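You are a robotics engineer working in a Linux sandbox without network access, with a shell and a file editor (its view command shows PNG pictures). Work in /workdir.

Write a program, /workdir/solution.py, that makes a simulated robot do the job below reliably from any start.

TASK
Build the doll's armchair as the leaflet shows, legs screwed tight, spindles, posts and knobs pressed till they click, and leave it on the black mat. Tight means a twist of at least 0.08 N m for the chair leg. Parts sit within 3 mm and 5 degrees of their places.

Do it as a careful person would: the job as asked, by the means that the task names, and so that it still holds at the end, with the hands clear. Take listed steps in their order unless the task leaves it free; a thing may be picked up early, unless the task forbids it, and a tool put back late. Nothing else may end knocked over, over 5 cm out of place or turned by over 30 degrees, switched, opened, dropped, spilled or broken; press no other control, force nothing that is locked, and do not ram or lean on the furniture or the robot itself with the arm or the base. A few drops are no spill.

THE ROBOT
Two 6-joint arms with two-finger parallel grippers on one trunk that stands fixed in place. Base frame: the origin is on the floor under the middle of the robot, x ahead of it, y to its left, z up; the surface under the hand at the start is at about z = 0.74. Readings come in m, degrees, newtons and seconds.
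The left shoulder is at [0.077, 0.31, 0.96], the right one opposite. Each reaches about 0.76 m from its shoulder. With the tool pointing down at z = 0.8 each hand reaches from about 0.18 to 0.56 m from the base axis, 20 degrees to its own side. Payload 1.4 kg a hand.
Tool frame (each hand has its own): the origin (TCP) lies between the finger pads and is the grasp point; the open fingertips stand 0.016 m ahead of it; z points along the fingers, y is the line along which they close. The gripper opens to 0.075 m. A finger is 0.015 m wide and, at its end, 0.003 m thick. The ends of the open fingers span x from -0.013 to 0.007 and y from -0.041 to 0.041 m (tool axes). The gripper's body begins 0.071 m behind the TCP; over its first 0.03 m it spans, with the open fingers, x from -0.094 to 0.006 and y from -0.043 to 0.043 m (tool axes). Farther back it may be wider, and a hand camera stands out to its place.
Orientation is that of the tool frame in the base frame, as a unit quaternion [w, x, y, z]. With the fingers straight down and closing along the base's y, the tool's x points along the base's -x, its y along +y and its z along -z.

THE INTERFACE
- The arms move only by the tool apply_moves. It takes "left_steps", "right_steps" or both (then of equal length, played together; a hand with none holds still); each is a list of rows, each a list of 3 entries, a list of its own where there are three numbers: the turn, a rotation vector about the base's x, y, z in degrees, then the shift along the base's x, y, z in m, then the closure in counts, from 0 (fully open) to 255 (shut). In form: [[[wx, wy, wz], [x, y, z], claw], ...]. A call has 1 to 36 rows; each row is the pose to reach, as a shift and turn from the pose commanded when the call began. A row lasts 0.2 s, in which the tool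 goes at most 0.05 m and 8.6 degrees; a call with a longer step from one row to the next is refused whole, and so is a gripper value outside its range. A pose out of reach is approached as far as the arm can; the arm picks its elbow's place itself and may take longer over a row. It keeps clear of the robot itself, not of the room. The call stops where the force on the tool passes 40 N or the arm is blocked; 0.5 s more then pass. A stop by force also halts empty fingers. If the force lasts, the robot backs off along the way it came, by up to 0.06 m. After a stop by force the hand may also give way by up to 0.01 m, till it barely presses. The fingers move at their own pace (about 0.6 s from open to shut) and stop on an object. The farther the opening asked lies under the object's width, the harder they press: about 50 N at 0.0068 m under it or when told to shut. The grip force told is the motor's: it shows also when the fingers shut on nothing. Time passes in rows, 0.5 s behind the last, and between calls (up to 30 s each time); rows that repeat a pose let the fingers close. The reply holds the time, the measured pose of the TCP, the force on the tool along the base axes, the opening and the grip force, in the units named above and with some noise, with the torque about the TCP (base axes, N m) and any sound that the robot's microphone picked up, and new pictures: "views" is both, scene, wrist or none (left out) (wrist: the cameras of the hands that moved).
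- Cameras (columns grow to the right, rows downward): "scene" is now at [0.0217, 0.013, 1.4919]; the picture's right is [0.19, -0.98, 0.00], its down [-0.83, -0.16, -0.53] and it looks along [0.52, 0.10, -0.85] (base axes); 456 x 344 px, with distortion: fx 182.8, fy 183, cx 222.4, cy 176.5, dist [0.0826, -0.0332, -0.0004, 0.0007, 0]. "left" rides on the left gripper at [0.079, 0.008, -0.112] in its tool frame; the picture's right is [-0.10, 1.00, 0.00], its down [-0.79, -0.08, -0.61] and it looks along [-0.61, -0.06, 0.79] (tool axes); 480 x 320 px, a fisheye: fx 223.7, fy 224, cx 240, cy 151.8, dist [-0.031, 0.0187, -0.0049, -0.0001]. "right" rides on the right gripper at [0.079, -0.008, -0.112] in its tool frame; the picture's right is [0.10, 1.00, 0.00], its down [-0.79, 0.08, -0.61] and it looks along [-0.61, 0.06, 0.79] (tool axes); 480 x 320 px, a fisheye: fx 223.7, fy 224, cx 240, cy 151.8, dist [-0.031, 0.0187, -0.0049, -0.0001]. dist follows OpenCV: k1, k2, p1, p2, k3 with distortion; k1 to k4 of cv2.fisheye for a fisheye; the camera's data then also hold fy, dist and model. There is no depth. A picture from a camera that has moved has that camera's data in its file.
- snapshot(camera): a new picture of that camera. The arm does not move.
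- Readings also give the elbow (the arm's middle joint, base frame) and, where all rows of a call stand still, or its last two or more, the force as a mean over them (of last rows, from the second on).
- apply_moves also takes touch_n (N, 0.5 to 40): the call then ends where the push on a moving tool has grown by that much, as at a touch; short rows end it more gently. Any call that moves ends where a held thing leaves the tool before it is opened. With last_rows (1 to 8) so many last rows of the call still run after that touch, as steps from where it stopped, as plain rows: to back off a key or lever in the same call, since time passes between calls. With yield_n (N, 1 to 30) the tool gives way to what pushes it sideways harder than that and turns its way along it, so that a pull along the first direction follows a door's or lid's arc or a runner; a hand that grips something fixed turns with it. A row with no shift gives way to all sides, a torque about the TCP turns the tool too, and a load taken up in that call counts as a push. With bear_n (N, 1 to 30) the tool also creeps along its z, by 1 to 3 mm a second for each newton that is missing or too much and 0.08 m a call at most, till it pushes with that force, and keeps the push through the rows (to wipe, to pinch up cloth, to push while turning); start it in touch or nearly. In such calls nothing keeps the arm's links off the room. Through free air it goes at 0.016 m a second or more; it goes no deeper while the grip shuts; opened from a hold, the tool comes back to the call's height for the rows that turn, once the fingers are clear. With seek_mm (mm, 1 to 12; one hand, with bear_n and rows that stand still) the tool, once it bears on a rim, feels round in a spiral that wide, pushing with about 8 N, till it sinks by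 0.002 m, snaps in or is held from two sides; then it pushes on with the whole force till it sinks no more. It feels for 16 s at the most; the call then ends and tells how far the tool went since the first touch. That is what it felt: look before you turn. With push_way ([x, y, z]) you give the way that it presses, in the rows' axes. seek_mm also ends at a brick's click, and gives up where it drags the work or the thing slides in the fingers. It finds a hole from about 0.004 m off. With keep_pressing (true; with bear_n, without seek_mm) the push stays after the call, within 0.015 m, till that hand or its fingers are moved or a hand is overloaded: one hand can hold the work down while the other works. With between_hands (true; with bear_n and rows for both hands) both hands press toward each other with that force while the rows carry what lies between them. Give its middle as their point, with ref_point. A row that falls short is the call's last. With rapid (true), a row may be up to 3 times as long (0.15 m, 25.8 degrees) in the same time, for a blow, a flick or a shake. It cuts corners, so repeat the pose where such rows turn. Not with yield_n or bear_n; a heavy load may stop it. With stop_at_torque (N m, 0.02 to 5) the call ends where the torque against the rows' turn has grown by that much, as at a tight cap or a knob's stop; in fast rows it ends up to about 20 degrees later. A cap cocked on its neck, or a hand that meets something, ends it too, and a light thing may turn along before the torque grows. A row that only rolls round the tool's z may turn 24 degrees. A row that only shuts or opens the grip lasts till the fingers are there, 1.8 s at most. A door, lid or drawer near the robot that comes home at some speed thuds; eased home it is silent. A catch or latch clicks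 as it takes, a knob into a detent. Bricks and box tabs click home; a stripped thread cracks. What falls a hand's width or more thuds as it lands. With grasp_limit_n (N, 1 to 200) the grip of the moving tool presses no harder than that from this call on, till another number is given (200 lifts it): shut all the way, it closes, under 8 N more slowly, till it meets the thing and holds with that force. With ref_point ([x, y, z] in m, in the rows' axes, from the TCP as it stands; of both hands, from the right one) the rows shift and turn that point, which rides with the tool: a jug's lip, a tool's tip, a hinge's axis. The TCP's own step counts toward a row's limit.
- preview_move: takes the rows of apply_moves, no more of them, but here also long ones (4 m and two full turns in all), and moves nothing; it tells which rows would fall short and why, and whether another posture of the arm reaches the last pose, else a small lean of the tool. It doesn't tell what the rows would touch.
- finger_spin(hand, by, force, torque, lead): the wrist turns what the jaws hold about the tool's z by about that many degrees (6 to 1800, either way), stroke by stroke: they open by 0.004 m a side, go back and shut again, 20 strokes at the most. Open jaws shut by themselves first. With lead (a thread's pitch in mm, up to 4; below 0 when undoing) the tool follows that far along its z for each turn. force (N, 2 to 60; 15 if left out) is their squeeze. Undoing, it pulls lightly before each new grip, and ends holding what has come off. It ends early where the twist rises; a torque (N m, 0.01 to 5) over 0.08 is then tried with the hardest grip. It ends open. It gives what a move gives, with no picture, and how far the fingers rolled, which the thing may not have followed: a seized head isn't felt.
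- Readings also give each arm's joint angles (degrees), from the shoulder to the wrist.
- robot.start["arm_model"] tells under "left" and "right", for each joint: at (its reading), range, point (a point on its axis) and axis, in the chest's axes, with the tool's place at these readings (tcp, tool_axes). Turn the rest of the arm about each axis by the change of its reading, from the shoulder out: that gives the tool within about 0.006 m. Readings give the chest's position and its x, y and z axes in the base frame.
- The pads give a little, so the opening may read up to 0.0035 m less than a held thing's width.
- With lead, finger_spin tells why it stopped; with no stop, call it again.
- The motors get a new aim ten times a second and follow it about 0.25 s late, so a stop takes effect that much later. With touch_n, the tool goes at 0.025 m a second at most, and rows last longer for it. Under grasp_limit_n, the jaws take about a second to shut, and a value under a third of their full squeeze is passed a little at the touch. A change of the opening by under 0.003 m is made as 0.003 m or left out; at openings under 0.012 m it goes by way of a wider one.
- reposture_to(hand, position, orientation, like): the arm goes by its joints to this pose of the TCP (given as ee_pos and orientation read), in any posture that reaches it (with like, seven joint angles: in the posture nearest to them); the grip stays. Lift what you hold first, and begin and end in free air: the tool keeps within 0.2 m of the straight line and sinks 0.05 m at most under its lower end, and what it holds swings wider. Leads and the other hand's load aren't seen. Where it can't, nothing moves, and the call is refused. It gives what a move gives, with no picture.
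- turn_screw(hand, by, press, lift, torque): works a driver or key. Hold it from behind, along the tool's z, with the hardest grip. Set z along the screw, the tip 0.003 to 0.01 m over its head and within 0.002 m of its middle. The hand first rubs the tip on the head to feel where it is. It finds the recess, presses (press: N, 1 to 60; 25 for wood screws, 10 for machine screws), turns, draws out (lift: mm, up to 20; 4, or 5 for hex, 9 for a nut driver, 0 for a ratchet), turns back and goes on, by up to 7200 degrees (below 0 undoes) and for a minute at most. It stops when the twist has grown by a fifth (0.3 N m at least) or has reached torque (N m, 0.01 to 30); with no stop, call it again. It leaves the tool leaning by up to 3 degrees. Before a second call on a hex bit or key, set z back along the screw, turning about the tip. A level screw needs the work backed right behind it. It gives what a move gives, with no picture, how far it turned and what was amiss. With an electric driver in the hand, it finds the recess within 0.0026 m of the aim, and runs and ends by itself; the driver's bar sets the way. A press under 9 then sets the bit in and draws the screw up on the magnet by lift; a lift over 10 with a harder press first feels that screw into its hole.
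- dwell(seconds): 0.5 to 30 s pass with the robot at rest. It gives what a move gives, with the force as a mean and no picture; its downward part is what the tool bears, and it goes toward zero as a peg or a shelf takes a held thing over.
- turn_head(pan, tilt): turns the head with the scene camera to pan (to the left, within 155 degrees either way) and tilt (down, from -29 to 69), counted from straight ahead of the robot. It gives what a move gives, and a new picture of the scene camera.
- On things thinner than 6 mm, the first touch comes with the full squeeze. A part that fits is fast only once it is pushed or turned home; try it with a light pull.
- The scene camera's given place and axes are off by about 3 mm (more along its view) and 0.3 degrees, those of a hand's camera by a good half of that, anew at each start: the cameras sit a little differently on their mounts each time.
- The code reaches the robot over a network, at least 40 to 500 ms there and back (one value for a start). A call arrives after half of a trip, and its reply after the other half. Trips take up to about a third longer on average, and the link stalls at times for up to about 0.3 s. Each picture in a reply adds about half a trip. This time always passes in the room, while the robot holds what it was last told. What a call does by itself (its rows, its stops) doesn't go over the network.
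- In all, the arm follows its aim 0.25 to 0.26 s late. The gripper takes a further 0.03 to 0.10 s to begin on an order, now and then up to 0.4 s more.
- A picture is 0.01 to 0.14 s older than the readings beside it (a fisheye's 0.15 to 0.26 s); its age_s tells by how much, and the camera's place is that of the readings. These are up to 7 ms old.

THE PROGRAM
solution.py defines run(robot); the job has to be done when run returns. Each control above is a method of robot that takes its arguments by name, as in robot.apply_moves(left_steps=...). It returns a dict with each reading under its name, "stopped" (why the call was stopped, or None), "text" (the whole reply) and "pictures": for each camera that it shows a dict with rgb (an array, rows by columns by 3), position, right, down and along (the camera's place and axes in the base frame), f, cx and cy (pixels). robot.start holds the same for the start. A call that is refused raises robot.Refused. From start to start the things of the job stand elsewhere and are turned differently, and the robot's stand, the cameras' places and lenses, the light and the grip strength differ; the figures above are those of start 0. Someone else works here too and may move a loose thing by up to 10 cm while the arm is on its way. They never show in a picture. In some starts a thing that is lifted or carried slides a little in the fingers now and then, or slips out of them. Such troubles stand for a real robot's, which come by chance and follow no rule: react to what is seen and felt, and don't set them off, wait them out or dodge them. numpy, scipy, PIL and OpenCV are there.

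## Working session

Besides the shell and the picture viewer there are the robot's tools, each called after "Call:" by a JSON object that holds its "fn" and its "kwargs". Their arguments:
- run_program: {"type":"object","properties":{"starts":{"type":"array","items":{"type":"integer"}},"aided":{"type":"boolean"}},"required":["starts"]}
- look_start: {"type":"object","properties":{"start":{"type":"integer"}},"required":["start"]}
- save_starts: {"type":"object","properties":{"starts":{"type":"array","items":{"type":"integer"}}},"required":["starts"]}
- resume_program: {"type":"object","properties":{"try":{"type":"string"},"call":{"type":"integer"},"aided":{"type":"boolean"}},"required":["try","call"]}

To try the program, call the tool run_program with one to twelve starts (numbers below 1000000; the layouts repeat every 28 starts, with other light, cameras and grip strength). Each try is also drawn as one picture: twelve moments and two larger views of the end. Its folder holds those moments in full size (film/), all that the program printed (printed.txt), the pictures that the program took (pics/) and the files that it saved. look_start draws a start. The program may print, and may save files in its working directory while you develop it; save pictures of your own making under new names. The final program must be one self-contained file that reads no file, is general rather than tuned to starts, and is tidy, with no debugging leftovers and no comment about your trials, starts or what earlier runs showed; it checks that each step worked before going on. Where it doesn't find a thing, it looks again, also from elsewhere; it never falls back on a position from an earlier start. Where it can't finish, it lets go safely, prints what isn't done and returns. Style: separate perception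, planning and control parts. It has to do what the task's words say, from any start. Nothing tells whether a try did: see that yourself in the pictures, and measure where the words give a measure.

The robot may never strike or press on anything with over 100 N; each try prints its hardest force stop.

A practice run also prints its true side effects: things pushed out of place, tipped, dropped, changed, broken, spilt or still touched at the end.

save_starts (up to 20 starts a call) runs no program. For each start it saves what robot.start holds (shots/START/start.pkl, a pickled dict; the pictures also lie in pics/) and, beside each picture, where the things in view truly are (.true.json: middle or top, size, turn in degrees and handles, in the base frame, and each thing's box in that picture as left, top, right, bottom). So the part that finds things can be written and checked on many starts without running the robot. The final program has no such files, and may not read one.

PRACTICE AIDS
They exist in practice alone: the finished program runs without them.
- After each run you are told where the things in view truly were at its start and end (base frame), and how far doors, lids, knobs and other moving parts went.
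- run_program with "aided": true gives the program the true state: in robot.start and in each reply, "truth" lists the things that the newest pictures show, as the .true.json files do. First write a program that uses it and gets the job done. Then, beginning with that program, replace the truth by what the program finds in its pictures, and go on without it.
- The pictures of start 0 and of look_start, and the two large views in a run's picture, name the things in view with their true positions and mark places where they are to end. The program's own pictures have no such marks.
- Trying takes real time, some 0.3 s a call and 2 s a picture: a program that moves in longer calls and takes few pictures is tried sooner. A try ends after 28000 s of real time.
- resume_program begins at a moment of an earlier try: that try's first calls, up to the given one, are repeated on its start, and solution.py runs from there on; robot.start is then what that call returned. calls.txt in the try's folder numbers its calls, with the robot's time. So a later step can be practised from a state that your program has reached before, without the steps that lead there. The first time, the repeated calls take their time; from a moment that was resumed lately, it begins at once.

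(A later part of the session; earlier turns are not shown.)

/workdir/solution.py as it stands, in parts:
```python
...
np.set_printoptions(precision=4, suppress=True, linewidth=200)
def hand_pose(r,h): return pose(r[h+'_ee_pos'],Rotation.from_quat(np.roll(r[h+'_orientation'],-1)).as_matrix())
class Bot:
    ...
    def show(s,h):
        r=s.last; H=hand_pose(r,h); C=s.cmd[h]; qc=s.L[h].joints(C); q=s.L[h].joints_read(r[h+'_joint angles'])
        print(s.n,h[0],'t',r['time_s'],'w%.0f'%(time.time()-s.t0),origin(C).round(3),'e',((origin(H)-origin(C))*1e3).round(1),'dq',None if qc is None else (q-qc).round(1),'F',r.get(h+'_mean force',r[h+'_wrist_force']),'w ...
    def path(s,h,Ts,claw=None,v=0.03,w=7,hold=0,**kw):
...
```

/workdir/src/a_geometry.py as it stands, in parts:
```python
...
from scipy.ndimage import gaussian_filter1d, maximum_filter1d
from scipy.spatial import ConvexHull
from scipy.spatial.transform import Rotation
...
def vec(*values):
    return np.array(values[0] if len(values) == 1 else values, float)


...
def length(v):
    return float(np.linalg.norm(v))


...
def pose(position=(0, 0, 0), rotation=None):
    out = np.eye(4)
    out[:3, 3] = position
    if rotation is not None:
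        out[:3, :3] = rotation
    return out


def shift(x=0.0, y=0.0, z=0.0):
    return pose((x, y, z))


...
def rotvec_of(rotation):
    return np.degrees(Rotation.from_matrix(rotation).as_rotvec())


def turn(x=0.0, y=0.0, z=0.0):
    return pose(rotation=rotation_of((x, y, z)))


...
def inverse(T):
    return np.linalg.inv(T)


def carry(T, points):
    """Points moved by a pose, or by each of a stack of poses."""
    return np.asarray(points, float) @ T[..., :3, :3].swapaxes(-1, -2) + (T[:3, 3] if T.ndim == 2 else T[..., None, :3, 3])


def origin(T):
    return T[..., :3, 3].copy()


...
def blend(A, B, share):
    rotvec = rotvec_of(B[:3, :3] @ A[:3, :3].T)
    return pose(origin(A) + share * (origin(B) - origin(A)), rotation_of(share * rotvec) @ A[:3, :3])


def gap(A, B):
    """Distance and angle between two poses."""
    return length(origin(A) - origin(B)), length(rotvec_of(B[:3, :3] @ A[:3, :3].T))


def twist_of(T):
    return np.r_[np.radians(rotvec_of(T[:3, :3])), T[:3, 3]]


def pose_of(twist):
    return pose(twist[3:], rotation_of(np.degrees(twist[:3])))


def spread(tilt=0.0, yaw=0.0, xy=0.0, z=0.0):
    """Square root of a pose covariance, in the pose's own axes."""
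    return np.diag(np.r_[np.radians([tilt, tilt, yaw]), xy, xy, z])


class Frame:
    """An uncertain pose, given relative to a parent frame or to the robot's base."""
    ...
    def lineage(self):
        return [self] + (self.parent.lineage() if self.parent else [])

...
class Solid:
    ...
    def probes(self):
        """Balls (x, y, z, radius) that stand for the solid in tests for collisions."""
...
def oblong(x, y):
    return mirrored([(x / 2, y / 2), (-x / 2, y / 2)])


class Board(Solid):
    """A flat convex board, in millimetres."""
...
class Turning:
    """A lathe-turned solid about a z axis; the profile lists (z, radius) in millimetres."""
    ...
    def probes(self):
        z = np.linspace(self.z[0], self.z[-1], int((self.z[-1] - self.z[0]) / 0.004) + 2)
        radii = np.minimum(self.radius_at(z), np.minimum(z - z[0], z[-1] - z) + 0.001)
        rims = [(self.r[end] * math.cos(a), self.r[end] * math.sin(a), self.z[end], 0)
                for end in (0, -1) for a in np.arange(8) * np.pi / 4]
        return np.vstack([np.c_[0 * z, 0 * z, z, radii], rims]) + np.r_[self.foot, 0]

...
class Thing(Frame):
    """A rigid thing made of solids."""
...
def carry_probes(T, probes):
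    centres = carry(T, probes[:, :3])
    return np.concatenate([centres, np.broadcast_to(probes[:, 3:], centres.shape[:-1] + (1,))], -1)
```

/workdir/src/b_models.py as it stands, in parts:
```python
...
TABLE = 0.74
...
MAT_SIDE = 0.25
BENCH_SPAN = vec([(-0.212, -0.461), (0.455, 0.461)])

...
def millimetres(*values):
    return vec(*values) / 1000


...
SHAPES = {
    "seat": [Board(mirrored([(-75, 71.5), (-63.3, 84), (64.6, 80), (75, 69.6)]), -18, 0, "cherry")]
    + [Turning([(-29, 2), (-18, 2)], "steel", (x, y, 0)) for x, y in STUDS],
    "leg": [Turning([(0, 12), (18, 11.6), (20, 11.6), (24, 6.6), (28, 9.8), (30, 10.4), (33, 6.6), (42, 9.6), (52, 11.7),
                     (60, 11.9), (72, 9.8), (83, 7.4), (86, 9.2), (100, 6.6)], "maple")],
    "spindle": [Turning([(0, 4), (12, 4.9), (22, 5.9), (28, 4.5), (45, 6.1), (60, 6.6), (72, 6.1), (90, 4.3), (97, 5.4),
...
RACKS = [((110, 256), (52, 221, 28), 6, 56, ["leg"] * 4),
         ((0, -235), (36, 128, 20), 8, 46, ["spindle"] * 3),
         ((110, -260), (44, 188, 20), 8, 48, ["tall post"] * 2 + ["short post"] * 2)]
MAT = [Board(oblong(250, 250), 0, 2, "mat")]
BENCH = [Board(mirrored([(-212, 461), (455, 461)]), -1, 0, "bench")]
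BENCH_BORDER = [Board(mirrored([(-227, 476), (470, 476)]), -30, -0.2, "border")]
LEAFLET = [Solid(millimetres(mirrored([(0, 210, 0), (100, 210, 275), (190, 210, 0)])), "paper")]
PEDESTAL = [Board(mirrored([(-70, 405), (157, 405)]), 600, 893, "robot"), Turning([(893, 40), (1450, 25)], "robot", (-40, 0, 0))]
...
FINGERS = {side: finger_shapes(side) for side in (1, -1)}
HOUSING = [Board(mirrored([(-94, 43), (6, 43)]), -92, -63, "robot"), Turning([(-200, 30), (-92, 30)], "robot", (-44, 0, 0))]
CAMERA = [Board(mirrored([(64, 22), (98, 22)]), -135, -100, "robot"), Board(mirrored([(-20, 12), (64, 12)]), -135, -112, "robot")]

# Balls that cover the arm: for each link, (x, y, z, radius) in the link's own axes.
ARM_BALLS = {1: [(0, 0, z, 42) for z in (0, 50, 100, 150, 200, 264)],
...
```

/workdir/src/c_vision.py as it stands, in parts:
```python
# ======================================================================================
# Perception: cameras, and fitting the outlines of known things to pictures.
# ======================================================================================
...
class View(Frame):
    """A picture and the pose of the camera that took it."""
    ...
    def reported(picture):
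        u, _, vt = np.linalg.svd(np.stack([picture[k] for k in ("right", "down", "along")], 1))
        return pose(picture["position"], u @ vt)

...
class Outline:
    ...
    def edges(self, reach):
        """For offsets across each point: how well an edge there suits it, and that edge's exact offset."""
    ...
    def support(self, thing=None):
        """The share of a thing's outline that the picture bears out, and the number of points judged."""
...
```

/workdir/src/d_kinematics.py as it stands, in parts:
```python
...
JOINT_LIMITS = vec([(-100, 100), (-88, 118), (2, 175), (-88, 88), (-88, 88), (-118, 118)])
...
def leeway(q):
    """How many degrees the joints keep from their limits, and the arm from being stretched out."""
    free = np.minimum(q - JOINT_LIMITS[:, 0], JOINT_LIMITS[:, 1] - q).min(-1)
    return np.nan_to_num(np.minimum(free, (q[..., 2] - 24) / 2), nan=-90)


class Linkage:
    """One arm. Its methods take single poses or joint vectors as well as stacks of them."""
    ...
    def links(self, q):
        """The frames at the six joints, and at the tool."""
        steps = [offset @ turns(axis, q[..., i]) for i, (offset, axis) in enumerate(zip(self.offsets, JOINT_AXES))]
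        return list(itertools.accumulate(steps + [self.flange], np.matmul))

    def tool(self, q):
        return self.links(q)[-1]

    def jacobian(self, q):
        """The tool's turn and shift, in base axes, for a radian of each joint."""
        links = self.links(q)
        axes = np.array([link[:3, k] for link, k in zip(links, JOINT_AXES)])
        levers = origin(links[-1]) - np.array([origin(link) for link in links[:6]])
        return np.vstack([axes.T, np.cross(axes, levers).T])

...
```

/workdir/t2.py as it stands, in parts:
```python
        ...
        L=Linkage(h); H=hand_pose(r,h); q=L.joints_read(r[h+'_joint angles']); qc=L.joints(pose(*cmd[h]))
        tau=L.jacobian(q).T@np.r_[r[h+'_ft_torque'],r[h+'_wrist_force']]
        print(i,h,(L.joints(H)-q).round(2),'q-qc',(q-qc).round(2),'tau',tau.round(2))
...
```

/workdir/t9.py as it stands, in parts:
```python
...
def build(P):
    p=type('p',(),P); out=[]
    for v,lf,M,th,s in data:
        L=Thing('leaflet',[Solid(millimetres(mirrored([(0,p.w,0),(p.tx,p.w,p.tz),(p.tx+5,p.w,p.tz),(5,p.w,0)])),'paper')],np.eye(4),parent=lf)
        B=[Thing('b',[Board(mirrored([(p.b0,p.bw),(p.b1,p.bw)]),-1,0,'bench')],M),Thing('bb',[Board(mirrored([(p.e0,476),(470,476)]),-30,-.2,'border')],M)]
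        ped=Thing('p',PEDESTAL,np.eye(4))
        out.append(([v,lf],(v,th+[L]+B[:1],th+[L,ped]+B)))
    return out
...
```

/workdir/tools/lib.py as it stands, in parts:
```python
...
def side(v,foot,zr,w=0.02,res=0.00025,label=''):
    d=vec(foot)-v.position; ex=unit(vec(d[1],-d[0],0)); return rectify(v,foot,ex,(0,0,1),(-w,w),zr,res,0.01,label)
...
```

View /workdir/view/a.png

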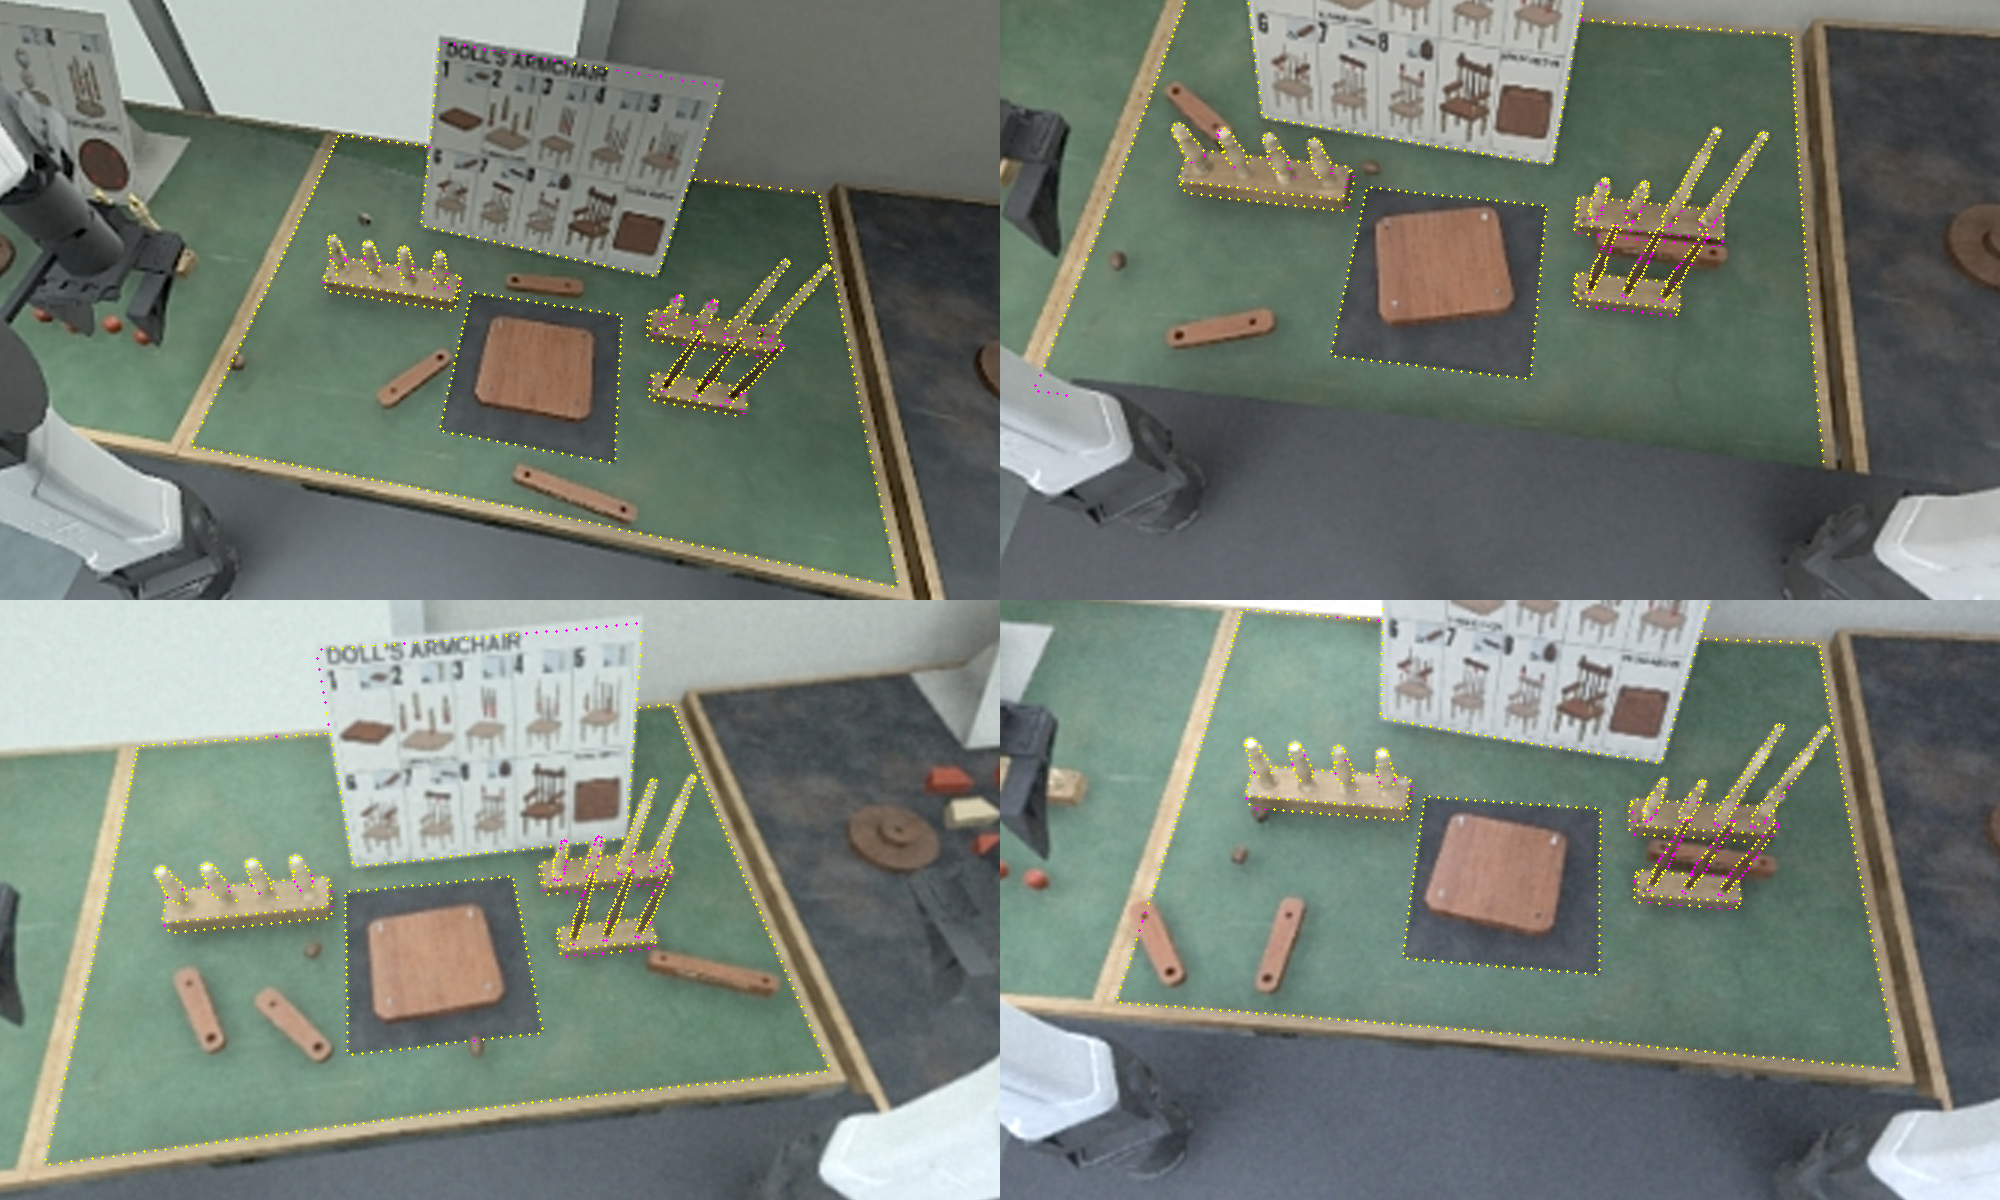

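```bash
cd /workdir && python3 - <<'E'
s=open('src/b_models.py').read()
s=s.replace("BENCH_SPAN = vec([(-0.212, -0.461), (0.455, 0.461)])","BENCH_SPAN = vec([(-0.225, -0.48), (0.48, 0.48)])")
s=s.replace("(-212, 461), (455, 461)","(-210.5, 464.5), (465, 464.5)").replace("(-227, 476), (470, 476)","(-225, 480), (480, 480)")
s=s.replace("[(0, 210, 0), (100, 210, 275), (190, 210, 0)]","[(0, 212, 0), (152, 212, 263), (170, 212, 0)]")
s=s[:s.index("# Balls that cover")]+'''# The arm's links: the number of the joint that carries each, its place there, and its shapes.
LINKS = [(1, np.eye(4), [Turning([(-40, 42), (305, 42)], "robot")]),
         (2, shift(z=0.06) @ turn(y=90), [Turning([(-45, 48), (30, 48), (50, 33), (210, 33), (220, 42), (285, 42)], "robot")]),
         (3, shift(z=0.025) @ turn(y=90), [Turning([(0, 40), (74, 40)], "robot")]),
         (3, shift(0.074), [Turning([(-35, 36), (100, 38)], "robot")])]
'''
open('src/b_models.py','w').write(s)
E
git init -q . 2>/dev/null; mv src/d_kinematics.py src/b2_kinematics.py; mv src/b_models.py src/b1_models.py
cat > src/d_world.py <<'E'


# ======================================================================================
# Perception: what the program believes about its hands, the workplace and the parts.
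# ======================================================================================

RESTING = spread(tilt=0.05, yaw=1.0, xy=0.0015, z=0.0001)


def widen(doubt, more):
    return np.linalg.cholesky(doubt @ doubt.T + more @ more.T + 1e-14 * np.eye(6))


class Misreading:
    """A Kalman filter for how far a hand truly is from where its motors read it, as a twist in the tool's axes."""

    LOCAL = spread(tilt=0.25, yaw=0.25, xy=0.0012, z=0.0012)
    RANGE = 25.0

    def __init__(self, linkage):
        self.linkage, self.last = linkage, vec(0, 30, 90, 30, 0, 0)
        self.mean = np.zeros(self.features(self.last).shape[1])
        self.covariance = np.eye(len(self.mean))

    def features(self, q):
        T, J, angle = self.linkage.tool(q), self.linkage.jacobian(q), np.radians(q)
        to_tool = np.kron(np.eye(2), T[:3, :3].T)
        per_degree = np.radians(to_tool @ J)
        of_base = np.block([[np.eye(3), np.zeros((3, 3))], [np.cross(np.eye(3), origin(T) - self.linkage.foot).T, np.eye(3)]])
        waves = [0.6 + 0 * q, 0.6 * np.sin(angle), 0.6 * np.cos(angle), 0.25 * np.sin(2 * angle), 0.25 * np.cos(2 * angle), 1.2 * J[5]]
        return np.hstack([self.LOCAL, spread(2.5, 2.5, 0.002, 0.002), to_tool @ of_base @ spread(0.3, 0.4, 0.003, 0.002)]
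                         + [per_degree * wave for wave in waves])

    def _moved_to(self, q):
        kept = np.ones(len(self.mean))
        kept[:6] = 0.97 * math.exp(-length(q - self.last) / self.RANGE)
        return kept * self.mean, np.outer(kept, kept) * self.covariance + np.diag(1 - kept ** 2)

    def expected(self, q):
        """The twist at these joint angles, and the root of its covariance."""
        H, (mean, covariance) = self.features(q), self._moved_to(q)
        return H @ mean, np.linalg.cholesky(H @ covariance @ H.T)

    def learn(self, q, twist, doubt):
        """Take over what a picture made of the expected twist."""
        H, (mean, covariance) = self.features(q), self._moved_to(q)
        before = H @ covariance @ H.T
        gain = covariance @ H.T @ np.linalg.inv(before)
        self.mean = mean + gain @ (twist - H @ mean)
        self.covariance = covariance - gain @ (before - doubt @ doubt.T) @ gain.T
        self.last = q


class Hand(Frame):
    """An arm and its gripper. The frame is the true pose of the tool."""

    def __init__(self, side, reply):
        super().__init__(np.eye(4))
        self.side, self.linkage = side, Linkage(side)
        self.misreading = Misreading(self.linkage)
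        self.fingers = {sign: Thing("finger", shapes, np.eye(4), parent=self) for sign, shapes in FINGERS.items()}
        self.housing = Thing("housing", HOUSING, np.eye(4), parent=self)
        self.camera_case = Thing("camera", CAMERA, np.eye(4), parent=self)
        self.links = [Thing("link", shapes, np.eye(4)) for _, _, shapes in LINKS]
        self.held = None
        self.read(reply)
        mount = inverse(self.reading) @ View.reported(reply["pictures"][side])
        self.camera = Frame(mount, spread(0.2, 0.2, 0.0018, 0.0018), self)

    @property
    def things(self):
        return [*self.fingers.values(), self.housing, self.camera_case, *self.links]

    def read(self, reply):
        quaternion = np.roll(reply[self.side + "_orientation"], -1)
        self.reading = pose(reply[self.side + "_ee_pos"], Rotation.from_quat(quaternion).as_matrix())
        self.q = self.linkage.joints(self.reading)
        self.width = reply[self.side + "_gripper_width"]
        self.force = vec(reply.get(self.side + "_mean force", reply[self.side + "_wrist_force"]))
        self.torque = vec(reply[self.side + "_ft_torque"])
        twist, self.doubt = self.misreading.expected(self.q)
        self.local = self.reading @ pose_of(twist)
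        for sign, finger in self.fingers.items():
            finger.local = shift(y=sign * self.width / 2)
        frames = self.linkage.links(self.q)
        for link, (joint, place, _) in zip(self.links, LINKS):
            link.local = frames[joint] @ place

    def learn(self):
        self.misreading.learn(self.q, twist_of(inverse(self.reading) @ self.local), self.doubt)

    def error_at(self, q):
        return pose_of(self.misreading.expected(q)[0])

    def rough_joints(self, T):
        """About what the joints read when the tool is truly at this pose, or at each of a stack."""
        return self.linkage.joints(T @ inverse(self.error_at(vec(0, 30, 90, 30, 0, 0))))

    def joints_for(self, T):
        q = self.rough_joints(T)
        for _ in range(2):
            if np.isnan(q).any():
                break
            q = self.linkage.joints(T @ inverse(self.error_at(q)))
        return q


class Part(Thing):
    """A part of the kit. Its state is unseen, racked, loose, held or mounted."""

    def __init__(self, name, local=None, parent=None, state="unseen"):
        super().__init__(name, SHAPES[name], np.eye(4) if local is None else local, RESTING, parent)
        self.state = state


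class World:
    def __init__(self, reply):
        self.hands = [Hand(side, reply) for side in ("left", "right")]
        self.station = Frame(shift(z=TABLE))
        self.head = None
        self.mat, self.bench, self.border = (Thing(name, shapes, np.eye(4), parent=self.station) for name, shapes in
                                             (("mat", MAT), ("bench", BENCH), ("border", BENCH_BORDER)))
        self.leaflet = Thing("leaflet", LEAFLET, shift(0.17), parent=self.station)
        self.pedestal = Thing("pedestal", PEDESTAL, np.eye(4))
        self.racks, self.parts = [], [Part(name) for name in ("seat", "arm", "arm", "crest", "knob", "knob")]
        self.chair = self.parts[0]
        for middle, (depth, width, height), foot, pitch, rods in RACKS:
            rack = Thing("rack", [Board(oblong(depth, width), 0, height, "rack")], shift(*millimetres(middle)), parent=self.station)
            self.racks.append(rack)
            self.parts += [Part(name, pose(millimetres(0, pitch * (i - (len(rods) - 1) / 2), foot)), rack, "racked")
                           for i, name in enumerate(rods)]

    def other(self, hand):
        return self.hands[hand is self.hands[0]]

    def assembly(self, part):
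        """A part and all that is mounted on it."""
        return [other for other in self.parts if part in other.lineage()]

    def surroundings(self):
        fixtures = [self.mat, self.bench, self.border, self.leaflet, self.pedestal] + self.racks
        return fixtures + [part for part in self.parts if part.state != "unseen"]

    def scene(self, view):
        """All that may show in a view."""
        own = [hand.camera_case for hand in self.hands if hand in view.lineage()]
        return self.surroundings() + [thing for hand in self.hands for thing in hand.things if thing not in own]

    def view(self, name, picture):
        if name == "scene":
            return View(picture, np.eye(4), parent=self.head)
        return View(picture, np.eye(4), parent=self.hands[name == "right"].camera)

    def update(self, pictures, subjects=()):
        """Fit the hands and these parts to new pictures. The workplace and the racked rods are the landmarks."""
        views = [self.view(name, picture) for name, picture in pictures.items()]
        matched = [self.mat, self.bench] + self.racks + [part for part in self.parts if part.state == "racked"]
        matched += [part for part in self.parts if part not in matched and any(s in part.lineage() for s in subjects)]
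        hands = [hand for hand in self.hands if any(hand in frame.lineage() for frame in views + list(subjects))]
        outlines = fit(hands + list(subjects), [(view, matched, self.scene(view)) for view in views])
        for hand in hands:
            hand.learn()
        return outlines

    def calibrate(self, hand, picture):
        """Find how a camera sits on its hand, from the fingers in its picture."""
        view = self.view(hand.side, picture)
        tips = [Thing("finger", finger.shapes[:2], finger.local, parent=hand) for finger in hand.fingers.values()]
        return fit([hand.camera], [(view, tips, self.scene(view))])
E
cat > src/e_planning.py <<'E'


# ======================================================================================
# Planning: clearances and routes.
# ======================================================================================

ROUTE_MARGIN = 0.015
JOINT_LEVERS = vec(0.45, 0.45, 0.35, 0.28, 0.22, 0.12)


class Stuck(Exception):
    """A step cannot be done, or did not work."""


def clearance(probes, obstacles, enough=0.03):
    """For each set of balls in a stack, the least distance to any obstacle; what is beyond enough is not told apart."""
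    least = np.full(len(probes), enough)
    if not probes.size:
        return least
    middles = (probes[..., :3].min(1) + probes[..., :3].max(1)) / 2
    radii = (np.linalg.norm(probes[..., :3] - middles[:, None], axis=-1) + probes[..., 3]).max(1)
    for thing in obstacles:
        near = np.flatnonzero(thing.clearance(middles) < radii + enough)
        if len(near):
            least[near] = np.minimum(least[near], (thing.clearance(probes[near, :, :3]) - probes[near, :, 3]).min(1))
    return least


class Space:
    """The room that one hand has to move in, at some opening and with what it holds."""

    def __init__(self, world, hand, width=None, ignoring=(), alone=False):
        self.hand = hand
        width = hand.width if width is None else width
        load = world.assembly(hand.held) if hand.held else []
        others = [] if alone else world.other(hand).things
        self.obstacles = [thing for thing in world.surroundings() + others if thing not in load and thing not in ignoring]
        self.obstacles.remove(world.bench)
        self.obstacles.append(Thing("neighbours", NEIGHBOURS, np.eye(4), parent=world.station))
        fingers = [carry_probes(shift(y=sign * width / 2), finger.probes) for sign, finger in hand.fingers.items()]
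        self.groups = [np.vstack(fingers), hand.housing.probes, hand.camera_case.probes]
        self.groups += [carry_probes(inverse(hand.T) @ part.T, part.probes) for part in load]
        for group in self.groups[:3]:
            group[:, 3] += 0.03 * np.maximum(np.linalg.norm(group[:, :3], axis=1) - 0.02, 0)
        self.error = hand.error_at(hand.q)

    def clearance(self, q, tools=None):
        """The clearance at each of a stack of joint vectors."""
        frames = self.hand.linkage.links(q)
        tools = frames[-1] @ self.error if tools is None else tools
        stacks = [carry_probes(tools, group) for group in self.groups]
        stacks += [carry_probes(frames[joint] @ place, link.probes[:-16:6]) for link, (joint, place, _) in zip(self.hand.links[1:], LINKS[1:])]
        return np.min([clearance(stack, self.obstacles) for stack in stacks], axis=0)

    def clearance_at(self, tools):
        """The clearance at each of a stack of true tool poses; negative where the arm cannot get there."""
        q = self.hand.rough_joints(tools)
        return np.where(leeway(q) > 1, self.clearance(np.nan_to_num(q), tools), -1.0)

    def passes(self, a, b, room_a, room_b):
        """Whether the straight way between two joint vectors is free. Near its ends it may be as tight as they are."""
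        span = length(np.radians(b - a) * JOINT_LEVERS)
        share = np.linspace(0, 1, int(span / 0.012) + 3)[1:-1]
        needed = np.minimum(ROUTE_MARGIN, np.minimum(room_a + 0.1 * span * share, room_b + 0.1 * span * (1 - share))) - 0.002
        return all((self.clearance(a + np.outer(share[i::3], b - a)) > needed[i::3]).all() for i in range(min(3, len(share))))

    def waypoints(self, start, goal, count):
        """Postures above and around the straight way."""
        random = np.random.default_rng(count)
        share = np.clip(random.uniform(-0.3, 1.3, (count, 1)), 0, 1)
        tools = self.hand.linkage.tool(start + share * (goal - start) + random.normal(0, 1, (count, 6)) * count / 25)
        tools[:, :3, 3] += random.uniform((-0.1, -0.06, 0), (0.03, 0.06, 0.3), (count, 3)) * random.uniform(0.2, 1, (count, 1))
        q = self.hand.linkage.joints(tools)
        q[:, 3:] = np.clip(q[:, 3:], JOINT_LIMITS[3:, 0] + 6, JOINT_LIMITS[3:, 1] - 6)
        return q[leeway(q) > 4]

    def route(self, goal):
        """Joint vectors that lead to the goal on free straight ways."""
        ends = np.array([self.hand.q, goal])
        end_room = self.clearance(ends)
        if self.passes(*ends, *end_room):
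            return [goal]
        for count in (100, 400):
            vias = self.waypoints(*ends, count)
            room = self.clearance(vias)
            nodes, room = np.vstack([ends, vias[room > ROUTE_MARGIN]]), np.r_[end_room, room[room > ROUTE_MARGIN]]
            cost = np.linalg.norm(np.radians(nodes[:, None] - nodes) * JOINT_LEVERS, axis=-1) + 0.02
            cost += 0.5 * (np.maximum(1.0 - origin(self.hand.linkage.tool(nodes))[:, 2], 0) + 4 * (0.03 - room))
            cost[0, 1], free = np.inf, set()
            for _ in range(count // 2):
                way = cheapest_way(cost, 0, 1)
                if way is None:
                    break
                for a, b in zip(way, way[1:]):
                    if (a, b) not in free and not self.passes(nodes[a], nodes[b], room[a], room[b]):
                        cost[a, b] = np.inf
                        cost[:, b] += 0.03 * (b != 1)
                        cost[a] += 0.03 * (a != 0)
                        break
                    free.add((a, b))
                else:
                    return list(nodes[way[1:]])
        raise Stuck(f"no free way for the {self.hand.side} hand")


def cheapest_way(cost, start, goal):
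    total, before = dijkstra(np.where(np.isfinite(cost), cost, 0), indices=start, return_predecessors=True)
    if not np.isfinite(total[goal]):
        return None
    way = [goal]
    while way[0] != start:
        way.insert(0, before[way[0]])
    return way
E
cat > src/g_control.py <<'E'


# ======================================================================================
# Control: driving soft joints with friction to true poses.
# ======================================================================================

STIFFNESS = np.radians(vec(80, 80, 80, 10, 10, 10))
FRICTION = vec(0.35, 0.55, 0.75, 0.65, 0.6, 0.55)
FULL_OPENING = 0.075


def claw_for(width):
    return int(np.interp(width, (0, 0.019, 0.0461, FULL_OPENING), (255, 190, 100, 0)))


def wind_up(linkage, q, force, point):
    """How many degrees the joints must be aimed past their place to exert a force at a point given in the tool's axes."""
    lever = linkage.tool(q)[:3, :3] @ point
    return linkage.jacobian(q).T @ np.r_[np.cross(lever, force), force] / STIFFNESS


class Servo:
    """Keeps track of what one arm was told, and aims its joints past their places by what friction takes."""

    def __init__(self, hand):
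        self.hand, self.aim, self.claw = hand, hand.q.copy(), 0
        self.bias, self.friction = np.zeros(6), FRICTION.copy()
        self.sure = False
        self.push = None

    def load(self, q):
        """The wind-up for the force that the hand is to exert."""
        return np.zeros(6) if self.push is None else wind_up(self.hand.linkage, q, *self.push)

    def aims(self, path):
        """Joint aims for a path of joint vectors."""
        q, lag, out = self.hand.q, self.aim - self.hand.q - self.load(self.hand.q), []
        for step in path:
            lag = np.clip(lag + 5 * (step - q), self.bias - self.friction, self.bias + self.friction)
            out.append(step + lag + self.load(step))
            q = step
        return out

    def correction(self, goal, joints):
        """An aim that brings the chosen joints to the goal and leaves the others stuck."""
        q = self.hand.q
        way = np.sign(goal - q) * joints
        lag = self.aim - q - self.load(q) - self.bias
        lag = np.where(way == 0, lag, way * np.maximum(way * lag, 0.8 * self.friction))
        return q + (goal - q) * joints + lag + self.bias + self.load(q)

    def learn(self, way):
        """After a free move: how far the joints that moved this way stayed behind their aims."""
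        lag = self.aim - self.hand.q - self.load(self.hand.q)
        miss = (lag - self.bias - way * self.friction) * np.abs(way)
        if not self.sure:
            self.aim = self.aim - miss
            self.sure = bool(np.abs(way).sum() >= 4)
        elif np.abs(miss).max() < 2:
            self.bias += 0.15 * miss
            self.friction = np.clip(self.friction + 0.08 * miss * way, 0.5 * FRICTION, 2 * FRICTION)

    def forget(self):
        """The robot changed the aim by itself."""
        self.aim, self.sure = self.hand.q + self.bias + self.load(self.hand.q), False

    def rows(self, aims):
        """Rows for as many of these aims as one call takes, and the aims that are left."""
        base = last = self.hand.linkage.tool(self.aim)
        aims, rows = [np.clip(aim, JOINT_LIMITS[:, 0] + 0.5, JOINT_LIMITS[:, 1] - 0.5) for aim in aims], []
        while aims and len(rows) < 36:
            T = self.hand.linkage.tool(aims[0])
            rotvec = rotvec_of(T[:3, :3] @ base[:3, :3].T)
            if length(rotvec) > 120:
                break
            if gap(last, T)[0] > 0.048 or length(rotvec - (rows[-1][0] if rows else 0)) > 8.4:
                aims.insert(0, (self.aim + aims[0]) / 2)
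                continue
            rows.append([rotvec.tolist(), (origin(T) - origin(base)).tolist(), self.claw])
            self.aim, last = aims.pop(0), T
        return rows, aims


def paced(start, corners, step):
    """Joint vectors along straight ways through the corners, about step metres apart, easing in and out."""
    corners = np.vstack([start, *corners])
    spans = np.maximum(np.linalg.norm(np.radians(np.diff(corners, axis=0)) * JOINT_LEVERS, axis=1), 1e-6)
    marks = np.r_[0, np.cumsum(spans)]
    count = max(2, math.ceil(marks[-1] / step) + 2)
    lengths = np.minimum(1, np.minimum(np.arange(count) + 1, count - np.arange(count)) / 3)
    along = np.cumsum(lengths) / lengths.sum() * marks[-1]
    return list(np.stack([np.interp(along, marks, column) for column in corners.T], 1))


class Rig:
    """The robot's controls, in terms of true poses."""

    def __init__(self, robot, world):
        self.robot, self.world = robot, world
        self.servos = {hand: Servo(hand) for hand in world.hands}
        self.heard = ""

    def call(self, control, **arguments):
        reply = getattr(self.robot, control)(**arguments)
        if "left_ee_pos" in reply:
            for hand in self.world.hands:
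                hand.read(reply)
        self.heard += reply["text"]
        return reply

    def play(self, hand, aims, **options):
        """Send joint aims. Tells why the robot stopped, if it did."""
        servo = self.servos[hand]
        while aims:
            rows, aims = servo.rows(aims)
            reply = self.call("apply_moves", **{hand.side + "_steps": rows}, **options)
            if reply["stopped"]:
                servo.forget()
                return reply["stopped"]
        return None

    def sweep(self, hand, corners, step, free=True):
        path, servo = paced(hand.q, corners, step), self.servos[hand]
        stopped = self.play(hand, servo.aims(path))
        if free and not stopped:
            last = path[-1] - path[max(len(path) - 4, 0)]
            servo.learn(np.sign(last) * (np.abs(last) > 0.5))
        return stopped

    def glide(self, hand, *poses, step=0.012, free=True):
        """Move the tool on straight lines through these poses."""
        corners, last = [], hand.T
        for T in poses:
            distance, angle = gap(last, T)
            count = int(max(distance / 0.015, angle / 5)) + 1
            corners += [hand.joints_for(blend(last, T, (i + 1) / count)) for i in range(count)]
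            last = T
        if leeway(np.array(corners)).min() < -1:
            raise Stuck(f"a straight move is out of the {hand.side} hand's reach")
        return self.sweep(hand, corners, step, free)

    def travel(self, hand, T, step=0.04):
        """Take the tool to a pose by a free way."""
        goal = hand.joints_for(T)
        if leeway(goal) < 0:
            raise Stuck(f"a pose is out of the {hand.side} hand's reach")
        stopped = self.sweep(hand, Space(self.world, hand).route(goal), step)
        if not stopped and length(np.radians(goal - hand.q) * JOINT_LEVERS) > 0.012:
            stopped = self.sweep(hand, [goal], step)
        return stopped

    def settle(self, hand, T, points=((0, 0, 0.01),), within=0.0006, slack=0.002, tries=5):
        """Nudge the joints until points of the tool are level with where this pose has them, and about as high."""
        servo = self.servos[hand]
        for _ in range(tries):
            miss = carry(T, points) - carry(hand.T, points)
            if np.abs(miss[:, :2]).max() < within and np.abs(miss[:, 2]).max() < slack and gap(T, hand.T)[1] < 1.0:
                return True
            goal = hand.joints_for(T)
            if leeway(goal) < 0:
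                return False
            joints = np.abs(np.radians(goal - hand.q)) * JOINT_LEVERS > within / 3
            if self.play(hand, [servo.correction(goal, joints)] * 2):
                return False
        return False

    def set_opening(self, hand, width, **options):
        servo = self.servos[hand]
        servo.claw = claw_for(width)
        return self.play(hand, [servo.aim] * 2, **options)

    def pictures(self, *cameras):
        return {name: self.call("snapshot", camera=name)["pictures"][name] for name in cameras}
E
sed -i 's/^from scipy.spatial import ConvexHull/from scipy.sparse.csgraph import dijkstra\nfrom scipy.spatial import ConvexHull/' src/a_geometry.py
python3 - <<'E'
s=open('/workdir/src/b1_models.py').read()
s=s.replace("LEAFLET = [",'''NEIGHBOURS = [Board([(x, side * y) for x in (-300, 700) for y in (545, 1000)], -30, 30, None) for side in (1, -1)]
LEAFLET = [''')
open('/workdir/src/b1_models.py','w').write(s)
E
cat > tools/dbg.py <<'E'

# ---------------------------------------------------------------- development hooks
import pickle, time, io, base64, os, sys, traceback
np.set_printoptions(precision=4, suppress=True, linewidth=220)
DBG = dict(n=0, t0=time.time(), log=[], looks=0, t=0.0)
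def mm(v, d=1): return (np.asarray(v) * 1e3).round(d)
def tw(T): t = twist_of(T); return f"r{np.degrees(t[:3]).round(2)} t{mm(t[3:])}"
def say(*a): print(f"[{DBG['n']} {DBG['t']:.0f}s w{time.time()-DBG['t0']:.0f}]", *a, flush=True)
STANDARD = ('time_s', 'left_', 'right_', 'chest', 'head pan', 'left joints', 'right joints')
_call = Rig.call
def call(self, control, **kw):
    DBG['n'] += 1
    r = _call(self, control, **kw)
    DBG['t'] = r.get('time_s', DBG['t']); DBG['reply'] = r
    extra = [l for l in r['text'].split('\n') if l and not l.startswith(STANDARD) and control != 'snapshot']
    if extra: say(control, ' | '.join(extra))
    if control != 'snapshot':
        DBG['log'].append((DBG['n'], control, kw, {k: v for k, v in r.items() if k not in ('pictures', 'text')},
            {h.side: (s.aim.copy(), h.q.copy(), s.load(h.q), s.sure) for h, s in self.servos.items()}))
    return r
Rig.call = call
def overlay(o, sc=2):
    v = o.view; im = (255 * (v.rgb[..., ::-1] / 255.) ** 0.75).astype(np.uint8)
    im = cv2.resize(im, None, fx=sc, fy=sc, interpolation=cv2.INTER_CUBIC)
    if len(o.pixels):
        m, e = o.edges(2); good = np.minimum(2 * m * (np.abs(e) < 1), 1).max(1)
        for u, g in zip(o.pixels, good):
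            c = tuple(np.round((u + .5) * sc - .5).astype(int)); cv2.circle(im, c, 1, (0, 255, 255) if g > 0.5 else (255, 0, 255), -1)
    return np.ascontiguousarray(im[::-1, ::-1]) if v.fisheye else im[:640, :]
class _P(pickle.Pickler):
    def persistent_id(s, o):
        if isinstance(o, list) and id(o) in _SH: return ('shapes', _SH[id(o)])
        if isinstance(o, type) and globals().get(o.__name__) is o and o.__module__ == Frame.__module__: return ('class', o.__name__)
        if o is DBG.get('robot') and o is not None: return ('robot', '')
class _U(pickle.Unpickler):
    def persistent_load(s, p): return _SHN[p[1]] if p[0] == 'shapes' else globals()[p[1]] if p[0] == 'class' else DBG.get('robot')
_SHN = dict(SHAPES, MAT=MAT, BENCH=BENCH, BORDER=BENCH_BORDER, LEAFLET=LEAFLET, PEDESTAL=PEDESTAL, F1=FINGERS[1], F2=FINGERS[-1], HOUSING=HOUSING, CAMERA=CAMERA, **{f'L{i}': l[2] for i, l in enumerate(LINKS)})
_SH = {id(v): k for k, v in _SHN.items()}
def dumps(o): f = io.BytesIO(); _P(f).dump(o); return f.getvalue()
def loads(b): return _U(io.BytesIO(b)).load()
def checkpoint(o, label):
    os.makedirs('ck', exist_ok=True); open(f"ck/{DBG['n']:04d}.pkl", 'wb').write(dumps((DBG['n'], o))); say('CHECKPOINT', label)
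_update = World.update
def update(self, pictures, subjects=(), *a, **k):
    os.makedirs('look', exist_ok=True); name = f"look/{DBG['n']:04d}"
    open(name + '.pkl', 'wb').write(dumps((self, pictures, subjects)))
    fr = self.hands + list(subjects); before = [f.local for f in fr]
    outs = _update(self, pictures, subjects, *a, **k)
    say('look', '+'.join(pictures), ' '.join('%.2f/%d' % o.support() for o in outs), *[f"| {getattr(f,'name',None) or f.side[0]} {tw(inverse(b)@f.local)}" for f, b in zip(fr, before) if b is not f.local])
    cv2.imwrite(name + '.jpg', np.hstack([overlay(o) for o in outs]))
    return outs
World.update = update
def status(rig, h, T=None):
    s = rig.servos[h]
    say(h.side, origin(h.T).round(4), 'q', h.q.round(0), 'lag', (s.aim - h.q - s.load(h.q)).round(1), 'F', h.force.round(1), 'M', h.torque, 'w', mm(h.width), '' if T is None else f"miss {mm(origin(h.T)-origin(T))} {rotvec_of(h.T[:3,:3]@T[:3,:3].T).round(1)}")
def develop(robot, fresh, body):
    DBG['robot'] = robot
    try:
        if STATE:
            DBG['n'], o = loads(base64.b64decode(STATE))
        else:
            o = fresh(robot)
        body(o)
    except Exception:
        traceback.print_exc(file=sys.stdout)
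    finally:
        pickle.dump(DBG['log'], open('log.pkl', 'wb')); say('END')
E
cat > tools/build.sh <<'E'
#!/bin/bash
# build.sh [experiment.py [checkpoint.pkl]]
cd /workdir
if [ -z "$1" ]; then cat src/*.py > solution.py; else
{ cat src/*.py tools/dbg.py; if [ -n "$2" ]; then echo "STATE='$(base64 -w0 $2)'"; else echo "STATE=None"; fi; cat $1; } > solution.py; fi
python3 -m py_compile solution.py && echo built
E
chmod +x tools/build.sh
```

```text
(no output)
```

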